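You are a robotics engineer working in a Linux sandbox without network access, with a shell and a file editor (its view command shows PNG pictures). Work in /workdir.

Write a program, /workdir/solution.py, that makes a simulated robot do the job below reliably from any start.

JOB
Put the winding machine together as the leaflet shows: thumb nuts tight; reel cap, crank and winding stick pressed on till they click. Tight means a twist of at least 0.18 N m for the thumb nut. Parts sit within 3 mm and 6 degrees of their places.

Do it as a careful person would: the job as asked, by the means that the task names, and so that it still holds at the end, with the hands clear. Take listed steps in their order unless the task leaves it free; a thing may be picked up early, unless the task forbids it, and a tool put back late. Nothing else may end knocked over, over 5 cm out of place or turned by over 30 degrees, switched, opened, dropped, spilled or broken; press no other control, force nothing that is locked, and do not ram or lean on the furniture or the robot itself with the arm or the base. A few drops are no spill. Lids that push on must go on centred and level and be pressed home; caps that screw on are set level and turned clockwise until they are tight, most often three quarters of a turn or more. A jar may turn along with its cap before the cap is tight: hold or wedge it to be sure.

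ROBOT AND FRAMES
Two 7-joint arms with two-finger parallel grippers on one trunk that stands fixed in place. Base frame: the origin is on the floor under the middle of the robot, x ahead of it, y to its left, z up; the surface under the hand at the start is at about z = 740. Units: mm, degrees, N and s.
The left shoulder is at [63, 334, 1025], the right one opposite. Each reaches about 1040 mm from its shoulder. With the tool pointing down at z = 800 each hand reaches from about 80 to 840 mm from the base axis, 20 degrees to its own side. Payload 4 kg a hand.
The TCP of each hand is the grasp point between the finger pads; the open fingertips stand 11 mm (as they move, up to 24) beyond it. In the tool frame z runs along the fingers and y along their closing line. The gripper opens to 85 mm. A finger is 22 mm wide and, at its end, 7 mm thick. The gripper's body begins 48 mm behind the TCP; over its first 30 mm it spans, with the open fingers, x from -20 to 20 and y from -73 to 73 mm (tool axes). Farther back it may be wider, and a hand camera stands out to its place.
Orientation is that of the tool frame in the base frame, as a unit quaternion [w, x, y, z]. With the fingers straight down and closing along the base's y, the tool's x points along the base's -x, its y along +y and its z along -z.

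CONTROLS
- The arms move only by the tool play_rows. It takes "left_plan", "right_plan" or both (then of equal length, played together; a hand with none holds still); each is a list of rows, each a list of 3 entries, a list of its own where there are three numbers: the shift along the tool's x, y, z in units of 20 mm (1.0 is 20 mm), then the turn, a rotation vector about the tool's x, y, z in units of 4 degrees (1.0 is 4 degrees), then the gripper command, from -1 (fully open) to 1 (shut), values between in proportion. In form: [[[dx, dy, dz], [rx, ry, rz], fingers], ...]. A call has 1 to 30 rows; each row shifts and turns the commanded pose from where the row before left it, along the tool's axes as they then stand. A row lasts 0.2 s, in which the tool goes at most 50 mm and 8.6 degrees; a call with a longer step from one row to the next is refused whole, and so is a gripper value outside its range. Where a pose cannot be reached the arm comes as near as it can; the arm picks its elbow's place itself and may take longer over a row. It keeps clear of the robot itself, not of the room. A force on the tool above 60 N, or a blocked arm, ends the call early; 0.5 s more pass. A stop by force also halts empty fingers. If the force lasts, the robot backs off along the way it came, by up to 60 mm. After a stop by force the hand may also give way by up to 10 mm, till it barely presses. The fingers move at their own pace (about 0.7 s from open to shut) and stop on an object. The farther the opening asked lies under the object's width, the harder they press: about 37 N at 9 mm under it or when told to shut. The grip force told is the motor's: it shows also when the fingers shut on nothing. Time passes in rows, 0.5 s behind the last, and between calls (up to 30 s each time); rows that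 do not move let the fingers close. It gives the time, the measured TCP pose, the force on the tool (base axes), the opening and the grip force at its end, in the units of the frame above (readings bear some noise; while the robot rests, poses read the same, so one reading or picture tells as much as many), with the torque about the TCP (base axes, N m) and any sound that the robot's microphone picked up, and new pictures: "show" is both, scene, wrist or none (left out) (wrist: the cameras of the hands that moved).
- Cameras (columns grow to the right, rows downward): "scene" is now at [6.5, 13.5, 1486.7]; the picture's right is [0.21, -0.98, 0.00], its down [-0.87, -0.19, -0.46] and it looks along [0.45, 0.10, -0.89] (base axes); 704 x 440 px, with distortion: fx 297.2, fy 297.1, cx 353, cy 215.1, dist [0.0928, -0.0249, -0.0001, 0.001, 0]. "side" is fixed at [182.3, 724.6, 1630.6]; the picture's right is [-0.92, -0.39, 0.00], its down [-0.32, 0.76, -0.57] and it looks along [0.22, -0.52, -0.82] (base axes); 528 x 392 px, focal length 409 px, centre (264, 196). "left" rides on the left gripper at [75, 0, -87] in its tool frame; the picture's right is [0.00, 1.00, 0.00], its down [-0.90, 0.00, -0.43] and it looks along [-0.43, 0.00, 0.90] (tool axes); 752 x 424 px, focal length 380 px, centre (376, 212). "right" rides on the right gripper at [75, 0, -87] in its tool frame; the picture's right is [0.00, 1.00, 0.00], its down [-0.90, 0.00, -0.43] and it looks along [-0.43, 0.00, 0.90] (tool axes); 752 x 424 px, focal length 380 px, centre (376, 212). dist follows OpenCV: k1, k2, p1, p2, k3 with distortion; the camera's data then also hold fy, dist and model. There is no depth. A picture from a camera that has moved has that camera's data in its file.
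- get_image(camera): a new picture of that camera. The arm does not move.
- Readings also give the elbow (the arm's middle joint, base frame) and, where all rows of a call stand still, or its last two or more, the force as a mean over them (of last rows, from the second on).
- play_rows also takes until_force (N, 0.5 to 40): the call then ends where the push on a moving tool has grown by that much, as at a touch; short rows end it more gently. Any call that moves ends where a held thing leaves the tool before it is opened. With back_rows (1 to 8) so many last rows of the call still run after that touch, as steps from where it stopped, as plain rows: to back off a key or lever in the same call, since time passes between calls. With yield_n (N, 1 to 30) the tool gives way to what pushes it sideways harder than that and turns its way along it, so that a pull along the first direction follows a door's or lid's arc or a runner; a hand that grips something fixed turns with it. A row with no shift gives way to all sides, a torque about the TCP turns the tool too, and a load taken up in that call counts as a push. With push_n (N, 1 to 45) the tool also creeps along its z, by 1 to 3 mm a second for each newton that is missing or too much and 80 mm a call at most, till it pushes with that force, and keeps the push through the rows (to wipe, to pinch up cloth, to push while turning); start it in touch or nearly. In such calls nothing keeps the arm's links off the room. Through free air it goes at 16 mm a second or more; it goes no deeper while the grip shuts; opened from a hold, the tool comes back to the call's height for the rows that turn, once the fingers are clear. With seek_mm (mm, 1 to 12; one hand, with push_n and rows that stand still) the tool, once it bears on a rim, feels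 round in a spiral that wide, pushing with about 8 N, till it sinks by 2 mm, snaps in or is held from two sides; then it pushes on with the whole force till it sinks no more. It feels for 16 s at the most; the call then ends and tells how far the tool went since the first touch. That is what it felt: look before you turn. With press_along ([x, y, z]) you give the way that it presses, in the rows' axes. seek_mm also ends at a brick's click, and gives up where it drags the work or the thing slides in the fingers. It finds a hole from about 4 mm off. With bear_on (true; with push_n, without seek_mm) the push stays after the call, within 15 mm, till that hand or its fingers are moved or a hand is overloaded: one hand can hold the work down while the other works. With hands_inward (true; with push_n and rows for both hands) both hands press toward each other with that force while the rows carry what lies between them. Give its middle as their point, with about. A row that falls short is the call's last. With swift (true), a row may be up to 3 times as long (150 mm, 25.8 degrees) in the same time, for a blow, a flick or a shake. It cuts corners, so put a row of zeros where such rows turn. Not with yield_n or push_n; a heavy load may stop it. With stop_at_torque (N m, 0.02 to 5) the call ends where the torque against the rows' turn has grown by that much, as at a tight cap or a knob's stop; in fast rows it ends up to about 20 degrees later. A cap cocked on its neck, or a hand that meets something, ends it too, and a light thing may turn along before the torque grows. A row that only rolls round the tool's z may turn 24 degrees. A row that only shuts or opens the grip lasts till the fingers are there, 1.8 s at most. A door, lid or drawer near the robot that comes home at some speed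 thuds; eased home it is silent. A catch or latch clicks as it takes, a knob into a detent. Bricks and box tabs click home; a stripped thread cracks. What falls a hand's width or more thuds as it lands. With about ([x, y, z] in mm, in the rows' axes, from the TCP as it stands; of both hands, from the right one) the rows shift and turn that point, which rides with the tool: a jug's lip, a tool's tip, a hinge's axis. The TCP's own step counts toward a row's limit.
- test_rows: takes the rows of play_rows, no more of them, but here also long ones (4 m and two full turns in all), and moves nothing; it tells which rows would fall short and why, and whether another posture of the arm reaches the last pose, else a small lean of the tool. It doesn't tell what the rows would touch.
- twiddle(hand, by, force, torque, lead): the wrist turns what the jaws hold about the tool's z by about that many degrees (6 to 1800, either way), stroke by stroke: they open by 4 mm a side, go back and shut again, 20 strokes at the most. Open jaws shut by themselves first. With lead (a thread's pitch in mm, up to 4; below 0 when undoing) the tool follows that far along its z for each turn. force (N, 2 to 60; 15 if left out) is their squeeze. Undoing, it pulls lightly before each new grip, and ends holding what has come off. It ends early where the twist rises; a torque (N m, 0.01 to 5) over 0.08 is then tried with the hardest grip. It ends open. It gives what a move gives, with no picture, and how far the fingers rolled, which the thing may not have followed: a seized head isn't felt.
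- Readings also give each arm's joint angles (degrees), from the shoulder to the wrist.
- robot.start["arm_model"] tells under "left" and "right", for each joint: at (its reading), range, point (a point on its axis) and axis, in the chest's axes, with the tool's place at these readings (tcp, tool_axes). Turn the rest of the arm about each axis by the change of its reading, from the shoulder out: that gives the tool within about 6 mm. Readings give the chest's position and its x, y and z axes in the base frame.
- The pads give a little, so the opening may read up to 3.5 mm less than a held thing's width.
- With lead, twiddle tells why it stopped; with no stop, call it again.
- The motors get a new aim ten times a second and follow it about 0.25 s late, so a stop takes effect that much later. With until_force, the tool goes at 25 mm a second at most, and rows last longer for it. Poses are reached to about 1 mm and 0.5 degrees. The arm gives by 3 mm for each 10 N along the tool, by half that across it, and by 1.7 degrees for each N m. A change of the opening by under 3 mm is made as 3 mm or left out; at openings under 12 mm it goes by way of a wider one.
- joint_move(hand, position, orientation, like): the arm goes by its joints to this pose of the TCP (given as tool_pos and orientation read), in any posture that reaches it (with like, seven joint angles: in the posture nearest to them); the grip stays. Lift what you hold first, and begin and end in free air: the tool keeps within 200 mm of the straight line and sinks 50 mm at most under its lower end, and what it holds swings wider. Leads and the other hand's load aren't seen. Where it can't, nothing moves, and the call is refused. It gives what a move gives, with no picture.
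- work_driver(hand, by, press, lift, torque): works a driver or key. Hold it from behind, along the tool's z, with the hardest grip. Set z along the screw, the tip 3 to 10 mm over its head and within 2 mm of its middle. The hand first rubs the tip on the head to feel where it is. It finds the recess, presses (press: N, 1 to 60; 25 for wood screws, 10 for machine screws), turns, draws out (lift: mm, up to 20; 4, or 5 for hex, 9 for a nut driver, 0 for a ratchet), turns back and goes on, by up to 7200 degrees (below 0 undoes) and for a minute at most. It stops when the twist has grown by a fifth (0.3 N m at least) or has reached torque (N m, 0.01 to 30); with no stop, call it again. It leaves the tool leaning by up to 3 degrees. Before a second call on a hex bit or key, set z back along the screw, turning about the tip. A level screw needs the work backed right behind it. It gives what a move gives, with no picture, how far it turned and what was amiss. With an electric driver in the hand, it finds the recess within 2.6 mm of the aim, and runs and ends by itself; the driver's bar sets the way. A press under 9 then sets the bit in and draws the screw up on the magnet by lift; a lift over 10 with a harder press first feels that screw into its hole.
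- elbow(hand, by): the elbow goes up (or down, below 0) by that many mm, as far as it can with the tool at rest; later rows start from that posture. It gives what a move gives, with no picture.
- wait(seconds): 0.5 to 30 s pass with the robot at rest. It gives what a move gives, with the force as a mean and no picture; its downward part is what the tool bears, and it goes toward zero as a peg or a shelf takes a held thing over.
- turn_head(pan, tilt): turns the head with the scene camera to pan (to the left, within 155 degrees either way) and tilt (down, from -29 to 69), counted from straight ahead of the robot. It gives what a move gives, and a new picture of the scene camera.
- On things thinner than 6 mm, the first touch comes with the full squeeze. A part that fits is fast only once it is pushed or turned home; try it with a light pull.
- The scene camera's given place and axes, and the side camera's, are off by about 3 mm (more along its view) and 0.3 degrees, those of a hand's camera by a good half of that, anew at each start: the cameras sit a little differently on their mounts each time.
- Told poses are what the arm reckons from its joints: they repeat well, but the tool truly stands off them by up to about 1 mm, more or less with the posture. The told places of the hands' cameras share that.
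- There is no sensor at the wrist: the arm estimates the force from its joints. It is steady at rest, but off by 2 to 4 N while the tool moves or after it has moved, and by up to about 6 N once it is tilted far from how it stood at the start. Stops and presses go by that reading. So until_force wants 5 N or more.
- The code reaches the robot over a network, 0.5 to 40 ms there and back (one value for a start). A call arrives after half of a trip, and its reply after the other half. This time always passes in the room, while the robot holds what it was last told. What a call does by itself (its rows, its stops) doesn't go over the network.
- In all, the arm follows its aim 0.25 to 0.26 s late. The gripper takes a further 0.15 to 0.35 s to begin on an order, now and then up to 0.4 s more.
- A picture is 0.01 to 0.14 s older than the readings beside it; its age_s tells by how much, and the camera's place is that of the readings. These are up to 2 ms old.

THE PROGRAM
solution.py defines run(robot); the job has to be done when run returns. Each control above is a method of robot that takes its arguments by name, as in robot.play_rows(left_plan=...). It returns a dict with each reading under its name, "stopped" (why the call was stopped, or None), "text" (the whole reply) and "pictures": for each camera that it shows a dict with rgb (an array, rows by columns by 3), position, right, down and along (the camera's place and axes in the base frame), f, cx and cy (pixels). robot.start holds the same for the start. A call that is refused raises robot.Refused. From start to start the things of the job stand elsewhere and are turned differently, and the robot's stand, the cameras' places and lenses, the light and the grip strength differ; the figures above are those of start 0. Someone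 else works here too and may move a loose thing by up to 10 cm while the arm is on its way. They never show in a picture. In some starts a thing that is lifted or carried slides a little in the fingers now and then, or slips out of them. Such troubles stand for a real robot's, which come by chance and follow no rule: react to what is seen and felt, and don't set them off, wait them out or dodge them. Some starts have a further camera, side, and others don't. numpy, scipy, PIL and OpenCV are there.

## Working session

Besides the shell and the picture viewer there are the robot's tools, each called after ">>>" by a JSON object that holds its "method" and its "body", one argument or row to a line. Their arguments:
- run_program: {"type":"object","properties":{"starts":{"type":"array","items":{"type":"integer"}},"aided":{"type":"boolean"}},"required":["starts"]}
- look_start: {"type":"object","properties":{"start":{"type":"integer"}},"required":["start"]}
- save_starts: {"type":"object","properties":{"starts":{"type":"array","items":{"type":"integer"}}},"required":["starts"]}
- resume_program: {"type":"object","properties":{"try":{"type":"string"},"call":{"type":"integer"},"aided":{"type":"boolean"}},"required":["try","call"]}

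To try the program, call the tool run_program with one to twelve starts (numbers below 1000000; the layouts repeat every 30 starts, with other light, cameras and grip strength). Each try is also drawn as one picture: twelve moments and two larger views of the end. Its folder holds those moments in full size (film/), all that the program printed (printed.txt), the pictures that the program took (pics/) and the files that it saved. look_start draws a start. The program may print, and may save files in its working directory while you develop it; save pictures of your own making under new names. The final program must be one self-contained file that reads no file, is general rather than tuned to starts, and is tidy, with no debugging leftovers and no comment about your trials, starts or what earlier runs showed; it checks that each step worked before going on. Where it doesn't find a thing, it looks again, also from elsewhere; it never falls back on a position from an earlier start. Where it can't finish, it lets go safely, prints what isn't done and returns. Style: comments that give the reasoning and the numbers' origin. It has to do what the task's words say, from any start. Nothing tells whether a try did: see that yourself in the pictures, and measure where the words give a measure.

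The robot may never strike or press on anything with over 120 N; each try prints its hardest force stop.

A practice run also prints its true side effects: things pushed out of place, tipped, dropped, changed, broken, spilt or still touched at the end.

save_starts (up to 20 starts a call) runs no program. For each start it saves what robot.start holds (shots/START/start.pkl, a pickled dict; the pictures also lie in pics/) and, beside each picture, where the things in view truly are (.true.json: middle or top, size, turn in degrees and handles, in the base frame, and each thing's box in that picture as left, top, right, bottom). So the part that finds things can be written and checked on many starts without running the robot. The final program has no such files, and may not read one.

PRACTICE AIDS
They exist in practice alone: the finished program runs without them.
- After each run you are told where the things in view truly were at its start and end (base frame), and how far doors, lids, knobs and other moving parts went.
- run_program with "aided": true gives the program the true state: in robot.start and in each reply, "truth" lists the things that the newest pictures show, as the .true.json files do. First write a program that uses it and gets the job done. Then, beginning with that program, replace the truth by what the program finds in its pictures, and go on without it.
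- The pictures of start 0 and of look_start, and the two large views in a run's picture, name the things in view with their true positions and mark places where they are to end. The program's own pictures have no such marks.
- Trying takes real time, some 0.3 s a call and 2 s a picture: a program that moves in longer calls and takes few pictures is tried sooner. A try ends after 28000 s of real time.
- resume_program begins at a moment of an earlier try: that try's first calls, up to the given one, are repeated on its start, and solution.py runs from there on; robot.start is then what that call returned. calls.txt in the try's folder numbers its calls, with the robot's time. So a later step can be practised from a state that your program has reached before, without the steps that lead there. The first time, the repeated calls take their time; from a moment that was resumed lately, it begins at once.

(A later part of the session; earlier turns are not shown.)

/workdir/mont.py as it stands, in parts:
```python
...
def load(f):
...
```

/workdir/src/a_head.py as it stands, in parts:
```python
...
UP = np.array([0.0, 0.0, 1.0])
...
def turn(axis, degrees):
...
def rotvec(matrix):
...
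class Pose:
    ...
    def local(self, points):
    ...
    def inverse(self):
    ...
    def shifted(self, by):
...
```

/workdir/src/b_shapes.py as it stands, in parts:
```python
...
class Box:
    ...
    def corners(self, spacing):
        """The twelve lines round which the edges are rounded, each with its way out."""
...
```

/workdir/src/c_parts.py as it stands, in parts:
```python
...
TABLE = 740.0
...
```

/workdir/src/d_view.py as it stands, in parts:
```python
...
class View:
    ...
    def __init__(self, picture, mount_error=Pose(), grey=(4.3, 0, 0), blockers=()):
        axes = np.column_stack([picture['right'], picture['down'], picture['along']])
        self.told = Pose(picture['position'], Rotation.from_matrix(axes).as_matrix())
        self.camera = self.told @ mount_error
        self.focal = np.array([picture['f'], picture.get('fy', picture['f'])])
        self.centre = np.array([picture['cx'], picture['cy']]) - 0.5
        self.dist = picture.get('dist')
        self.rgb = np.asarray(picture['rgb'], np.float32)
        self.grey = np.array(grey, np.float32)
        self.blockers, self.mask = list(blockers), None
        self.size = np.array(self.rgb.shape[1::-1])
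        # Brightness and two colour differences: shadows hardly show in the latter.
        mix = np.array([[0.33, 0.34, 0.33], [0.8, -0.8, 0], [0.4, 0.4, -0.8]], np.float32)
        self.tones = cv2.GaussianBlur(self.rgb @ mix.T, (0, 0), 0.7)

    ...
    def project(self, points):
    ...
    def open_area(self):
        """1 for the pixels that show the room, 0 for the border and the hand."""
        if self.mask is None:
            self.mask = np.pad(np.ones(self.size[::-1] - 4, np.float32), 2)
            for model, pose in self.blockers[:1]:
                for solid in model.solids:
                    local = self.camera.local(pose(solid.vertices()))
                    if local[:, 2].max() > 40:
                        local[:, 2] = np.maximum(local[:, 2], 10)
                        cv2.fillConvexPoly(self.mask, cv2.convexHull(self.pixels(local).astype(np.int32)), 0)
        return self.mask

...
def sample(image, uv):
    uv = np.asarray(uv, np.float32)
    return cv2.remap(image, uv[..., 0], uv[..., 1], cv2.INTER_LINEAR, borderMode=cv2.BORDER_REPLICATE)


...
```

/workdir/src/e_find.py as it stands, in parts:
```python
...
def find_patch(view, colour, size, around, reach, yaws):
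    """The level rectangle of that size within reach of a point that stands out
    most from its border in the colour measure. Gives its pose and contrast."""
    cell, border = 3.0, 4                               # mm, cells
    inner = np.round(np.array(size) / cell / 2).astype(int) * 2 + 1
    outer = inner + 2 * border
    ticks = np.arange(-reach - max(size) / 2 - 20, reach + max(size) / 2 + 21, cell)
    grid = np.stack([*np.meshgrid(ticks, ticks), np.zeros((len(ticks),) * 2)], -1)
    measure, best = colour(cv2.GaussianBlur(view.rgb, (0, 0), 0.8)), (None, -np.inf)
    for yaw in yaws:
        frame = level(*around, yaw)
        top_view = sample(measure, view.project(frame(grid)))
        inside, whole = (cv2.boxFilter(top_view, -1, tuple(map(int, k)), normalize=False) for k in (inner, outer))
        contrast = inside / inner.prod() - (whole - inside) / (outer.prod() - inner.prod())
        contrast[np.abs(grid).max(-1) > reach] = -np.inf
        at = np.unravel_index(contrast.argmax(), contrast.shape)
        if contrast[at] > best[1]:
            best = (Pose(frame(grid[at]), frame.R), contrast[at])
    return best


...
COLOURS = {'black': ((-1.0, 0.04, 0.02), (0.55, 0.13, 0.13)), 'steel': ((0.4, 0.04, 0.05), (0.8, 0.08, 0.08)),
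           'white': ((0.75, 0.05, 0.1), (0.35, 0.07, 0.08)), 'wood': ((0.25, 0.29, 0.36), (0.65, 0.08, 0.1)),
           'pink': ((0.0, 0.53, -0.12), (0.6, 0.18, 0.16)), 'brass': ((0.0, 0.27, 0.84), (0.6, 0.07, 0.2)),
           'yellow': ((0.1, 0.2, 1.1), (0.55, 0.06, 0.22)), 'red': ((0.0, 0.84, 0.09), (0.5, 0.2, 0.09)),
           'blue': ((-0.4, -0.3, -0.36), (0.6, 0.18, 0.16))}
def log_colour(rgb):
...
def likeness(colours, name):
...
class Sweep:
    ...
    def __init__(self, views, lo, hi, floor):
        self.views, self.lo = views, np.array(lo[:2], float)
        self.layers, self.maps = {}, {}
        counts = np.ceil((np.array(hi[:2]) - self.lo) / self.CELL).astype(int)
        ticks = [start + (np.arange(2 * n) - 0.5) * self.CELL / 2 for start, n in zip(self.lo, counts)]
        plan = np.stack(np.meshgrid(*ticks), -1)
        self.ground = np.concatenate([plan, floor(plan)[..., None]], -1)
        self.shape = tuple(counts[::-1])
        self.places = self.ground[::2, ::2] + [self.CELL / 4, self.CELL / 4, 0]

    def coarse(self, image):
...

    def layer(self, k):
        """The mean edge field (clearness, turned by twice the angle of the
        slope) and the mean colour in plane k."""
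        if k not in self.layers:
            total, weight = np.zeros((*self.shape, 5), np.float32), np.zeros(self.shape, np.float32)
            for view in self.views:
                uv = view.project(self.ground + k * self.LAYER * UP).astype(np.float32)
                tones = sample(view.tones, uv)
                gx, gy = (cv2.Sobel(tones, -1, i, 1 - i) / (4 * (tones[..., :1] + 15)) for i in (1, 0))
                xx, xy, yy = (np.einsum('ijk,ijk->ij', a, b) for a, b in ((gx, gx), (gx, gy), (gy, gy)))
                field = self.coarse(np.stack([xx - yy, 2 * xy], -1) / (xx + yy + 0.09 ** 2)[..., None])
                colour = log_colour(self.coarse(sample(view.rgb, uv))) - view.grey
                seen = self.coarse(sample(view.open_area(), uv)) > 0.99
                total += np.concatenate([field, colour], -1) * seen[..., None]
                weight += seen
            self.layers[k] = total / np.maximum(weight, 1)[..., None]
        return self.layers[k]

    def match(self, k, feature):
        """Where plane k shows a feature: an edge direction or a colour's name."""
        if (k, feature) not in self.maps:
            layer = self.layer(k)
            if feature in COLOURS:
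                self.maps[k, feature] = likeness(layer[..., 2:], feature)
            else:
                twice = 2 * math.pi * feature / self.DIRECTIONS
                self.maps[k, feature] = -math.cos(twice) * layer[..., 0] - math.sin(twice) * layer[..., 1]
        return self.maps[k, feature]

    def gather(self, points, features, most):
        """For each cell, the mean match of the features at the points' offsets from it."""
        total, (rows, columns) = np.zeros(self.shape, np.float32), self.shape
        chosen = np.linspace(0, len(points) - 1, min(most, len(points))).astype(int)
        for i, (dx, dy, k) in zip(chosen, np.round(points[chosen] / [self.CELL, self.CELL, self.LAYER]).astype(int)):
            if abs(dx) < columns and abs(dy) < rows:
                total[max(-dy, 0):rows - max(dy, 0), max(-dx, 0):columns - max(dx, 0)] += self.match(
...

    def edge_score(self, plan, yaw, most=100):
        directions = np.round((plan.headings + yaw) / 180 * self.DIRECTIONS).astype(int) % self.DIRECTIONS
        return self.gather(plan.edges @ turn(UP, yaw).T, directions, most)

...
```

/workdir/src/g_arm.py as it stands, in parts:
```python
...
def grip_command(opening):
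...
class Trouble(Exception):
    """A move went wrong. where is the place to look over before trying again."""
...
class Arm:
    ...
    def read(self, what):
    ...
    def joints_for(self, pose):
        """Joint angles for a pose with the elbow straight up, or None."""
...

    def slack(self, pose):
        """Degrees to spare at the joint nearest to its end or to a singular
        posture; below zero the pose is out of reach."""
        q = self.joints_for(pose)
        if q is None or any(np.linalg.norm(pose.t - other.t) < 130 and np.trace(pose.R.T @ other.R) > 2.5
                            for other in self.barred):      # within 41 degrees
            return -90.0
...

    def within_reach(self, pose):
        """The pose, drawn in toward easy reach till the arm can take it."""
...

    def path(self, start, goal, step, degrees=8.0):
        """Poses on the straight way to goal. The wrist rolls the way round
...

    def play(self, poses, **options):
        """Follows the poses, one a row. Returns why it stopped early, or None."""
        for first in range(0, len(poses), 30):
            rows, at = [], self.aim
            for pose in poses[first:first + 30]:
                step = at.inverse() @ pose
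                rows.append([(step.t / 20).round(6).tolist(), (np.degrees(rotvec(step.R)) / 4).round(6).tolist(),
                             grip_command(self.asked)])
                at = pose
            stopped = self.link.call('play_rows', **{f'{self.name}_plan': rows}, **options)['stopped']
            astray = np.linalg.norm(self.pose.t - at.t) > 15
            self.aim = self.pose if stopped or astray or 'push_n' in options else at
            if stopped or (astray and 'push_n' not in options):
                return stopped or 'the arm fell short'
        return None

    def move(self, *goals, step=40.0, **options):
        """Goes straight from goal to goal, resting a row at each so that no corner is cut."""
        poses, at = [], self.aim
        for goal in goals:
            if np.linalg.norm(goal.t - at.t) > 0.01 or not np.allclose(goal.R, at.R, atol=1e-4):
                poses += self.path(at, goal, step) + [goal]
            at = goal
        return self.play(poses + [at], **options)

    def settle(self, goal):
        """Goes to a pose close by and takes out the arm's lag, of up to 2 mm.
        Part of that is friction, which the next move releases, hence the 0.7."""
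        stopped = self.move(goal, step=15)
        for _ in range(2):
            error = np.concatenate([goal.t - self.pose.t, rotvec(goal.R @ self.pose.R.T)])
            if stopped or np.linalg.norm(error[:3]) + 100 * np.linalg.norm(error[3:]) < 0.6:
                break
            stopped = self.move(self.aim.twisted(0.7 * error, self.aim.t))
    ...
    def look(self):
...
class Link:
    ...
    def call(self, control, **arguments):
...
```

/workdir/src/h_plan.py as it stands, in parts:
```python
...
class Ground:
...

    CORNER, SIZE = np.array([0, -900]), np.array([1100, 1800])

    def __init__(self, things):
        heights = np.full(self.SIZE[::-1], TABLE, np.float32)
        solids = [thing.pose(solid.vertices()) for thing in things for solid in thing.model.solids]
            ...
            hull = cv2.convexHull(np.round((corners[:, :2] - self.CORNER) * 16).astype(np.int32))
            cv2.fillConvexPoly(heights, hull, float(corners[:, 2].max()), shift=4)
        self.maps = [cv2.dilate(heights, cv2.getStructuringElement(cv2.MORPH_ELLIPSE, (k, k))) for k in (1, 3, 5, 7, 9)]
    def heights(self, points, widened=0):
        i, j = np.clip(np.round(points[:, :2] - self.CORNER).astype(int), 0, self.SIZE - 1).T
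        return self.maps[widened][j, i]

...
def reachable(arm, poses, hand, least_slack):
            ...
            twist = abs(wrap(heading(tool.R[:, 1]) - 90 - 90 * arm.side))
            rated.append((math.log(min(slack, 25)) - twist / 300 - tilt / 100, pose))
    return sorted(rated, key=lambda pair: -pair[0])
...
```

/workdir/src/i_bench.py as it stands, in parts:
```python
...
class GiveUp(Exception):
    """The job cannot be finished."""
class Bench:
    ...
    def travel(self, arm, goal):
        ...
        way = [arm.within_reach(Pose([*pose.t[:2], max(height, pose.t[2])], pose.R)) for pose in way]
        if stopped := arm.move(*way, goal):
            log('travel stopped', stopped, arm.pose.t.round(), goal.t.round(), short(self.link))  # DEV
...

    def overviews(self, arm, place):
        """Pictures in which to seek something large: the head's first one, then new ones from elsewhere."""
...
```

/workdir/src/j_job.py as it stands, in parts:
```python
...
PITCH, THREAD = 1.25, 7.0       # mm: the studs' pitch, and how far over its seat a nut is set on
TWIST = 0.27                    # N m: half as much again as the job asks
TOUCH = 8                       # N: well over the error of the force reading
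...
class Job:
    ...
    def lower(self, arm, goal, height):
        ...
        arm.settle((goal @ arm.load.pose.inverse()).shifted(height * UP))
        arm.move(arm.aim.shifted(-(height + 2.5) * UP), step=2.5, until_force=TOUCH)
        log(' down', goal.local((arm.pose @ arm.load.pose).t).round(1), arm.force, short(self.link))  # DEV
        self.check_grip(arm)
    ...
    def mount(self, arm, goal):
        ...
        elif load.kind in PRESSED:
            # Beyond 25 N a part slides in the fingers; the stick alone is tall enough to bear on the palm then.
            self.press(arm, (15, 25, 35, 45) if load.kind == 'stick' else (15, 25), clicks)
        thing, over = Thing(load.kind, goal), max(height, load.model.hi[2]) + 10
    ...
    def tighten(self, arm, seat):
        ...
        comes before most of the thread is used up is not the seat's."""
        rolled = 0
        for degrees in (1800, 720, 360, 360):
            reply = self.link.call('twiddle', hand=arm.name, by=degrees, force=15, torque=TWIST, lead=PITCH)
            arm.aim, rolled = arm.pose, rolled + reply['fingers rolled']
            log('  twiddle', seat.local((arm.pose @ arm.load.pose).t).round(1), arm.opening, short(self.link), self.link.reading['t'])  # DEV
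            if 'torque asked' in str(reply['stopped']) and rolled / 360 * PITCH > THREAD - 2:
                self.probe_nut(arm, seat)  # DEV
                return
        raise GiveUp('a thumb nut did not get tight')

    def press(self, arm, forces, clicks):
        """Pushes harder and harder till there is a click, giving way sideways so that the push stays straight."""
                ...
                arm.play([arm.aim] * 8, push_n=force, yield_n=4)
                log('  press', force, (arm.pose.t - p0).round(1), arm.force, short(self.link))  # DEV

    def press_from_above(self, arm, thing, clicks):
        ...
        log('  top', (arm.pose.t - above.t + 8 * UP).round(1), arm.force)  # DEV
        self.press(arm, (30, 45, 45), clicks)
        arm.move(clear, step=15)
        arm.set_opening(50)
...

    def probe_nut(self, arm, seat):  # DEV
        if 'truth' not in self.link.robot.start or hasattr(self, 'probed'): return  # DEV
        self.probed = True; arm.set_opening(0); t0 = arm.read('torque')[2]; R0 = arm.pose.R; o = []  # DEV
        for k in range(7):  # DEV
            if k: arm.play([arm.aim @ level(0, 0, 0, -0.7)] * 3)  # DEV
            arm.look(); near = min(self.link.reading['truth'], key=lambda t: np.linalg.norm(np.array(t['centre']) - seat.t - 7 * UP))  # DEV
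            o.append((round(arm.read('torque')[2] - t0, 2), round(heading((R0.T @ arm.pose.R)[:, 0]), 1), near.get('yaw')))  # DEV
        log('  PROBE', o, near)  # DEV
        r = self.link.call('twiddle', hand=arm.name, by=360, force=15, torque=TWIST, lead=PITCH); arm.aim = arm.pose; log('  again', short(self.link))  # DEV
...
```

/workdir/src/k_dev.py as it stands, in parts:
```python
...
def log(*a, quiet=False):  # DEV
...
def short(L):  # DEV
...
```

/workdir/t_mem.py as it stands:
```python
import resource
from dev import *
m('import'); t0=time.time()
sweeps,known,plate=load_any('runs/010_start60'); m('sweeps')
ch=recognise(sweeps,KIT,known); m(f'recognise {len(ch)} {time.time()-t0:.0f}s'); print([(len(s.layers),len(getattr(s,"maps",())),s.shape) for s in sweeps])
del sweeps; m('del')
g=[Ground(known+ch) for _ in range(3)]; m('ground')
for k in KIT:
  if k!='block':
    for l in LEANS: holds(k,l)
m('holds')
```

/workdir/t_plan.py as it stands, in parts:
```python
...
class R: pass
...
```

```bash
cd /workdir; python3 - <<'E'
def sub(f,a,b):
    s=open(f).read(); assert s.count(a)==1,(f,a,s.count(a)); open(f,'w').write(s.replace(a,b))
def between(f,a,b,new):
    s=open(f).read(); i=s.index(a); j=s.index(b,i); open(f,'w').write(s[:i]+new+s[j:])
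# memory
f='src/d_view.py'
sub(f,"self.rgb = np.asarray(picture['rgb'], np.float32)","self.rgb = np.array(picture['rgb'], np.uint8)")
sub(f,"self.tones = cv2.GaussianBlur(self.rgb @ mix.T, (0, 0), 0.7)","self.tones = cv2.GaussianBlur(self.rgb.astype(np.float32) @ mix.T, (0, 0), 0.7)")
sub(f,"np.ones(self.size[::-1] - 4, np.float32)","np.ones(self.size[::-1] - 4, np.uint8)")
sub(f,"""    uv = np.asarray(uv, np.float32)
    return cv2.remap(image, uv[..., 0], uv[..., 1], cv2.INTER_LINEAR, borderMode=cv2.BORDER_REPLICATE)""",
"""    image, uv = np.asarray(image, np.float32), np.asarray(uv, np.float32)
    return cv2.remap(image, uv[..., 0], uv[..., 1], cv2.INTER_LINEAR, borderMode=cv2.BORDER_REPLICATE)""")
f='src/e_find.py'
sub(f,"cv2.GaussianBlur(view.rgb, (0, 0), 0.8)","cv2.GaussianBlur(view.rgb.astype(np.float32), (0, 0), 0.8)")
sub(f,"""        self.views, self.lo = views, np.array(lo[:2], float)
        self.layers, self.maps = {}, {}
""","""        self.views, self.lo, self.layers = views, np.array(lo[:2], float), {}
""")
between(f,"    def layer(self, k):","    def edge_score",'''    def layer(self, k):
        """Maps of how well plane k shows each edge direction and each colour, in
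        per cent. They come from the pictures' mean colour and mean edge field
        (clearness, turned by twice the angle of the slope)."""
        if k not in self.layers:
            total, weight = np.zeros((*self.shape, 5), np.float32), np.zeros(self.shape, np.float32)
            for view in self.views:
                uv = view.project(self.ground + k * self.LAYER * UP).astype(np.float32)
                tones = sample(view.tones, uv)
                gx, gy = (cv2.Sobel(tones, -1, i, 1 - i) / (4 * (tones[..., :1] + 15)) for i in (1, 0))
                xx, xy, yy = (np.einsum('ijk,ijk->ij', a, b) for a, b in ((gx, gx), (gx, gy), (gy, gy)))
                field = self.coarse(np.stack([xx - yy, 2 * xy], -1) / (xx + yy + 0.09 ** 2)[..., None])
                colour = log_colour(self.coarse(sample(view.rgb, uv))) - view.grey
                seen = self.coarse(sample(view.open_area(), uv)) > 0.99
                total += np.concatenate([field, colour], -1) * seen[..., None]
                weight += seen
            mean = total / np.maximum(weight, 1)[..., None]
            maps = {name: likeness(mean[..., 2:], name) for name in COLOURS}
            for direction in range(self.DIRECTIONS):
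                twice = 2 * math.pi * direction / self.DIRECTIONS
                maps[direction] = -math.cos(twice) * mean[..., 0] - math.sin(twice) * mean[..., 1]
            self.layers[k] = {feature: np.round(100 * match).astype(np.int8) for feature, match in maps.items()}
        return self.layers[k]

    def gather(self, points, features, most):
        """For each cell, the mean match of the features at the points' offsets from it."""
        total, (rows, columns) = np.zeros(self.shape, np.int16), self.shape
        chosen = np.linspace(0, len(points) - 1, min(most, len(points))).astype(int)
        for i, (dx, dy, k) in zip(chosen, np.round(points[chosen] / [self.CELL, self.CELL, self.LAYER]).astype(int)):
            if abs(dx) < columns and abs(dy) < rows:
                total[max(-dy, 0):rows - max(dy, 0), max(-dx, 0):columns - max(dx, 0)] += self.layer(k)[features[i]][
                    max(dy, 0):rows + min(dy, 0), max(dx, 0):columns + min(dx, 0)]
        return total / np.float32(100 * len(chosen))

''')
f='src/h_plan.py'
sub(f,"CORNER, SIZE = np.array([0, -900]), np.array([1100, 1800])","CORNER, SIZE = np.array([100, -850]), np.array([900, 1700])")
sub(f,"heights = np.full(self.SIZE[::-1], TABLE, np.float32)","heights = np.full(self.SIZE[::-1], 10 * TABLE, np.uint16)      # in tenths of a mm")
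sub(f,"float(corners[:, 2].max()), shift=4)","round(10 * corners[:, 2].max()), shift=4)")
sub(f,"return self.maps[widened][j, i]","return self.maps[widened][j, i] / 10")
sub(f,"""            rated.append((math.log(min(slack, 25)) - twist / 300 - tilt / 100, pose))""",
"""            across = max(0, -arm.side * tool.t[1])      # into the other arm's half
            rated.append((math.log(min(slack, 25)) - twist / 300 - tilt / 100 - across / 200, pose))""")
# arms
f='src/g_arm.py'
between(f,"    def slack(self, pose):","    def within_reach",'''    def spine(self, pose, q):
        """Points along the arm's middle, from the shoulder to the TCP, at joint angles q."""
        elbow = self.shoulder + turn(UP, -self.side * q[0]) @ turn((0, 1, 0), q[1]) @ (self.upper * UP)
        joints = [self.shoulder, elbow, pose.t - self.hand * pose.R[:, 2], pose.t]
        return np.vstack([np.linspace(a, b, 5) for a, b in zip(joints, joints[1:])])

    @cached_property
    def parked_partner(self):
        return self.spine(self.parking, self.joints_for(self.parking)) * [1, -1, 1]

    def slack(self, pose):
        """Degrees to spare at the joint nearest to its end or to a singular
        posture; below zero the pose is out of reach. The robot also keeps the
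        middles of its arms some 150 mm apart."""
        q = self.joints_for(pose)
        if q is None or any(np.linalg.norm(pose.t - other.t) < 130 and np.trace(pose.R.T @ other.R) > 2.5
                            for other in self.barred):      # within 41 degrees
            return -90.0
        slack = min(q[3] - 5, 145 - q[3], 115 - q[5], q[5] - 12, 120 - abs(q[4]), 168 - abs(q[6]), 120 - abs(q[0]))
        if slack > 0 and self.side * pose.t[1] < 0:
            apart = np.linalg.norm(self.spine(pose, q)[:, None] - self.parked_partner, axis=-1).min()
            return min(slack, (apart - 190) / 4)
        return slack

''')
between(f,"    def play(self","    def settle",'''    def play(self, poses, **options):
        """Follows the poses, one a row. Returns why it stopped early, or None."""
        while poses:
            poses = self.path(self.aim, poses[0], 49, 8.5) + poses[1:]
            rows, at = [], self.aim
            for pose in poses[:30]:
                step = at.inverse() @ pose
                rows.append([(step.t / 20).round(6).tolist(), (np.degrees(rotvec(step.R)) / 4).round(6).tolist(),
                             grip_command(self.asked)])
                at = pose
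            reply = self.link.call('play_rows', **{f'{self.name}_plan': rows}, **options)
            stopped = reply['stopped'] or next((f'{key}: {reply[key]}' for key in reply if 'out of reach' in key), None)
            # An aim that is not the robot's own would send long moves astray. Poses are
            # reached to about 1 mm and 0.5 degrees; beyond that, the measured one is nearer.
            error = at.inverse() @ self.pose
            astray = np.linalg.norm(error.t) > 3 or np.linalg.norm(rotvec(error.R)) > math.radians(0.6)
            if astray and not options: log('    astray', error.t.round(1), np.degrees(rotvec(error.R)).round(1))  # DEV
            self.aim = self.pose if stopped or astray or 'push_n' in options else at
            if stopped:
                return stopped
            poses = poses[30:]
        return None

    def move(self, *goals, step=40.0, **options):
        """Goes straight from goal to goal, resting a row at each so that no corner is cut."""
        poses, at = [], self.aim
        for goal in goals:
            if np.linalg.norm(goal.t - at.t) > 0.01 or not np.allclose(goal.R, at.R, atol=1e-4):
                poses += self.path(at, goal, step) + [goal]
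            at = goal
        return self.play(poses + [at], **options)

''')
f='src/i_bench.py'
between(f,"        if stopped := arm.move(*way, goal):","    def overviews",'''        stopped = arm.move(*way, goal)
        if not stopped and np.linalg.norm(arm.aim.t - goal.t) > 3:
            stopped = arm.move(goal)
        if stopped:
            log('travel stopped', arm.pose.t.round(), goal.t.round(), short(self.link))  # DEV
            place = arm.pose.t
            if 'out of reach' in stopped:
                arm.barred.append(goal)
            if 'other arm' in stopped:      # from there it is only let go toward its own side
                arm.move(arm.aim.shifted((10, 90 * arm.side, 30)), step=49)
            raise Trouble(f'the {arm.name} arm was stopped on its way ({stopped})', place)

''')
f='src/j_job.py'
sub(f,"""        arm.move(arm.aim.shifted(-(height + 2.5) * UP), step=2.5, until_force=TOUCH)
""","""        unslid = arm.pose.t[2] - (goal @ arm.load.hold.hand).t[2]      # in case the picture has misled
        arm.move(arm.aim.shifted(-(max(height, unslid) + 2.5) * UP), step=2.5, until_force=TOUCH)
""")
sub(f,"""            # Beyond 25 N a part slides in the fingers; the stick alone is tall enough to bear on the palm then.
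            self.press(arm, (15, 25, 35, 45) if load.kind == 'stick' else (15, 25), clicks)""",
"""            # From about 20 N a part slides in the fingers; the stick alone is tall enough to bear on the palm then.
            self.press(arm, (16, 25, 35, 45, 45) if load.kind == 'stick' else (16,), clicks)""")
between(f,"        rolled = 0\n","    def press(self",'''        rolled = 0
        while rolled / 360 * PITCH < THREAD + 3:
            reply = self.link.call('twiddle', hand=arm.name, by=840, force=15, torque=TWIST if hasattr(self, 'probed') else 0.1, lead=PITCH)
            arm.aim, rolled = arm.pose, rolled + max(reply['fingers rolled'], 120)
            log('  twiddle', seat.local((arm.pose @ arm.load.pose).t).round(1), arm.opening, short(self.link), self.link.reading['t'])  # DEV
            if 'torque asked' in str(reply['stopped']) and rolled / 360 * PITCH > THREAD - 2:
                self.probe_nut(arm, seat)  # DEV
                return
        raise GiveUp('a thumb nut did not get tight')

''')
sub(f,"log('  press', force, (arm.pose.t - p0).round(1), arm.force, short(self.link))","log('  press', force, (arm.pose.t - p0).round(1), arm.force, arm.opening, short(self.link))")
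sub(f,"""        self.press(arm, (30, 45, 45), clicks)
""","""        self.press(arm, (25, 35, 45, 45), clicks)
        self.press(arm, (45,), self.link.clicks); arm.look()  # DEV
""")
between(f,"    def probe_nut","\n\ndef run",'''    def probe_nut(self, arm, seat):  # DEV
        if hasattr(self, 'probed'): return  # DEV
        self.probed = True  # DEV
        for tq in (0, .14, .18, .22, .27, .33, .4, .6):  # DEV
            if tq: r = self.link.call('twiddle', hand=arm.name, by=60, force=15, torque=tq); arm.aim = arm.pose; txt = short(self.link)  # DEV
            arm.look(); near = min(self.link.reading['truth'], key=lambda t: np.linalg.norm(np.array(t['centre']) - seat.t - 7 * UP))  # DEV
            log('  PROBE', tq, near['yaw'], txt if tq else '')  # DEV
''')
E
./build.sh; python3 t_mem.py; cat t_plan2.py | head -40
```

```text
import 83 83
sweeps 158 153
recognise 18 61s 269 230
[(17, 0, (np.int64(284), np.int64(251))), (17, 0, (np.int64(286), np.int64(253)))]
del 269 217
ground 269 218
holds 269 243
from t_plan import *
def real(run):
    s=int(run.split('start')[1])%30
    r=R(); r.start=pickle.load(open(f'shots/{s}/start.pkl','rb')); job=Job(r); b=job.bench; d=pickle.load(open(run+'/seen.pkl','rb'))
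    K=[Pose(t,Rm) for k,t,Rm in d['known']]; b.arms[0].plate,b.arms[1].plate=K[1],K[3]; b.trays=[K[0],K[2]]; b.fixtures=[Thing('tray',t,RIM) for t in b.trays]
    for k,t,Rm,sc in d['things']: th=b.grounded(Thing(k,Pose(t,Rm))); th.score=sc; b.loose.append(th)
    return job
def sim(job,name):
    t0=time.time(); b=job.bench; o=[]
    for _,kind,seat in STEPS:
        if not any(t.kind==kind for t in b.loose): b.mounted.append((kind,seat)); continue
        for n in range(4):
            try: m,d=job.next_move(kind,seat)
            except Trouble as e: o.append(f'{kind[:6]}:NONE'); b.loose.remove([t for t in b.loose if t.kind==kind][0]); break
            b.loose.remove(m.thing)
            sl=[m.arm.slack(p@m.hold.hand) for p in (m.start,m.goal)]; tl=[angle_between((p@m.hold.hand).R[:,2],-UP) for p in (m.start,m.goal)]
            rm=b.ground(m.arm).room(m.start@m.hold.hand,m.hold.points)
            if not d or rm<4 or min(sl)<6: o.append(f"{kind[:6]}:{m.arm.name[0]}{'D' if d else 'P'}r{rm}t{tl[0]:.0f}/{tl[1]:.0f}s{sl[0]:.0f}/{sl[1]:.0f}"+('' if d else f'w{m.hold.width}m{m.hold.merit:.1f}'))
            if d: break
            b.loose.append(Thing(kind,m.goal))
        b.mounted.append((kind,seat))
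    print(name,f'{time.time()-t0:.0f}s',' '.join(o),flush=True)
if __name__=='__main__':
  for run in RUNS[int(sys.argv[1])::int(sys.argv[2])]: sim(real(run),run[-7:])
  for s in (0,2,4,7,9,11,13,14,15,19,20,21,22,25,26,27,28,29)[int(sys.argv[1])::2]: sim(bench_for(s),s)
```

```bash
cd /workdir; ls; wc -l src/*.py; cat build.sh; cat par.sh; cat t_plan2.py
```

```text
__pycache__
build.sh
crop.py
dev.py
geo.py
lib0.py
mont.py
par.sh
pics
runs
shots
solution.py
src
src_run010
start0
stats.py
t_1.py
t_2.py
t_base.py
t_blk.py
t_cache.py
t_cal.py
t_cand.py
t_col.py
t_dbg.py
t_det.py
t_dist.py
t_feat.py
t_feat2.py
t_feat3.py
t_leaf.py
t_mem.py
t_parts.py
t_patch.py
t_plan.py
t_plan2.py
t_sc.py
t_sc2.py
t_tray.py
truth30.pkl
x1.py
x2.py
x3.py
   69 src/a_head.py
  163 src/b_shapes.py
   91 src/c_parts.py
  149 src/d_view.py
  203 src/e_find.py
  126 src/f_things.py
  245 src/g_arm.py
  160 src/h_plan.py
  193 src/i_bench.py
  315 src/j_job.py
   16 src/k_dev.py
 1730 total
#!/bin/bash
# usage: build.sh [extra dev file ...]
cd /workdir; cat src/[a-z]_*.py "$@" > solution.py; python3 -m py_compile solution.py
#!/bin/bash
export OMP_NUM_THREADS=1 OPENBLAS_NUM_THREADS=1; (python3 $1 0 2 > /tmp/a.txt 2>&1 & python3 $1 1 2 > /tmp/b.txt 2>&1; wait); cat /tmp/a.txt /tmp/b.txt | sed 's/np.float64//g'
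from t_plan import *
def real(run):
    s=int(run.split('start')[1])%30
    r=R(); r.start=pickle.load(open(f'shots/{s}/start.pkl','rb')); job=Job(r); b=job.bench; d=pickle.load(open(run+'/seen.pkl','rb'))
    K=[Pose(t,Rm) for k,t,Rm in d['known']]; b.arms[0].plate,b.arms[1].plate=K[1],K[3]; b.trays=[K[0],K[2]]; b.fixtures=[Thing('tray',t,RIM) for t in b.trays]
    for k,t,Rm,sc in d['things']: th=b.grounded(Thing(k,Pose(t,Rm))); th.score=sc; b.loose.append(th)
    return job
def sim(job,name):
    t0=time.time(); b=job.bench; o=[]
    for _,kind,seat in STEPS:
        if not any(t.kind==kind for t in b.loose): b.mounted.append((kind,seat)); continue
        for n in range(4):
            try: m,d=job.next_move(kind,seat)
            except Trouble as e: o.append(f'{kind[:6]}:NONE'); b.loose.remove([t for t in b.loose if t.kind==kind][0]); break
            b.loose.remove(m.thing)
            sl=[m.arm.slack(p@m.hold.hand) for p in (m.start,m.goal)]; tl=[angle_between((p@m.hold.hand).R[:,2],-UP) for p in (m.start,m.goal)]
            rm=b.ground(m.arm).room(m.start@m.hold.hand,m.hold.points)
            if not d or rm<4 or min(sl)<6: o.append(f"{kind[:6]}:{m.arm.name[0]}{'D' if d else 'P'}r{rm}t{tl[0]:.0f}/{tl[1]:.0f}s{sl[0]:.0f}/{sl[1]:.0f}"+('' if d else f'w{m.hold.width}m{m.hold.merit:.1f}'))
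            if d: break
            b.loose.append(Thing(kind,m.goal))
        b.mounted.append((kind,seat))
    print(name,f'{time.time()-t0:.0f}s',' '.join(o),flush=True)
if __name__=='__main__':
  for run in RUNS[int(sys.argv[1])::int(sys.argv[2])]: sim(real(run),run[-7:])
  for s in (0,2,4,7,9,11,13,14,15,19,20,21,22,25,26,27,28,29)[int(sys.argv[1])::2]: sim(bench_for(s),s)
```

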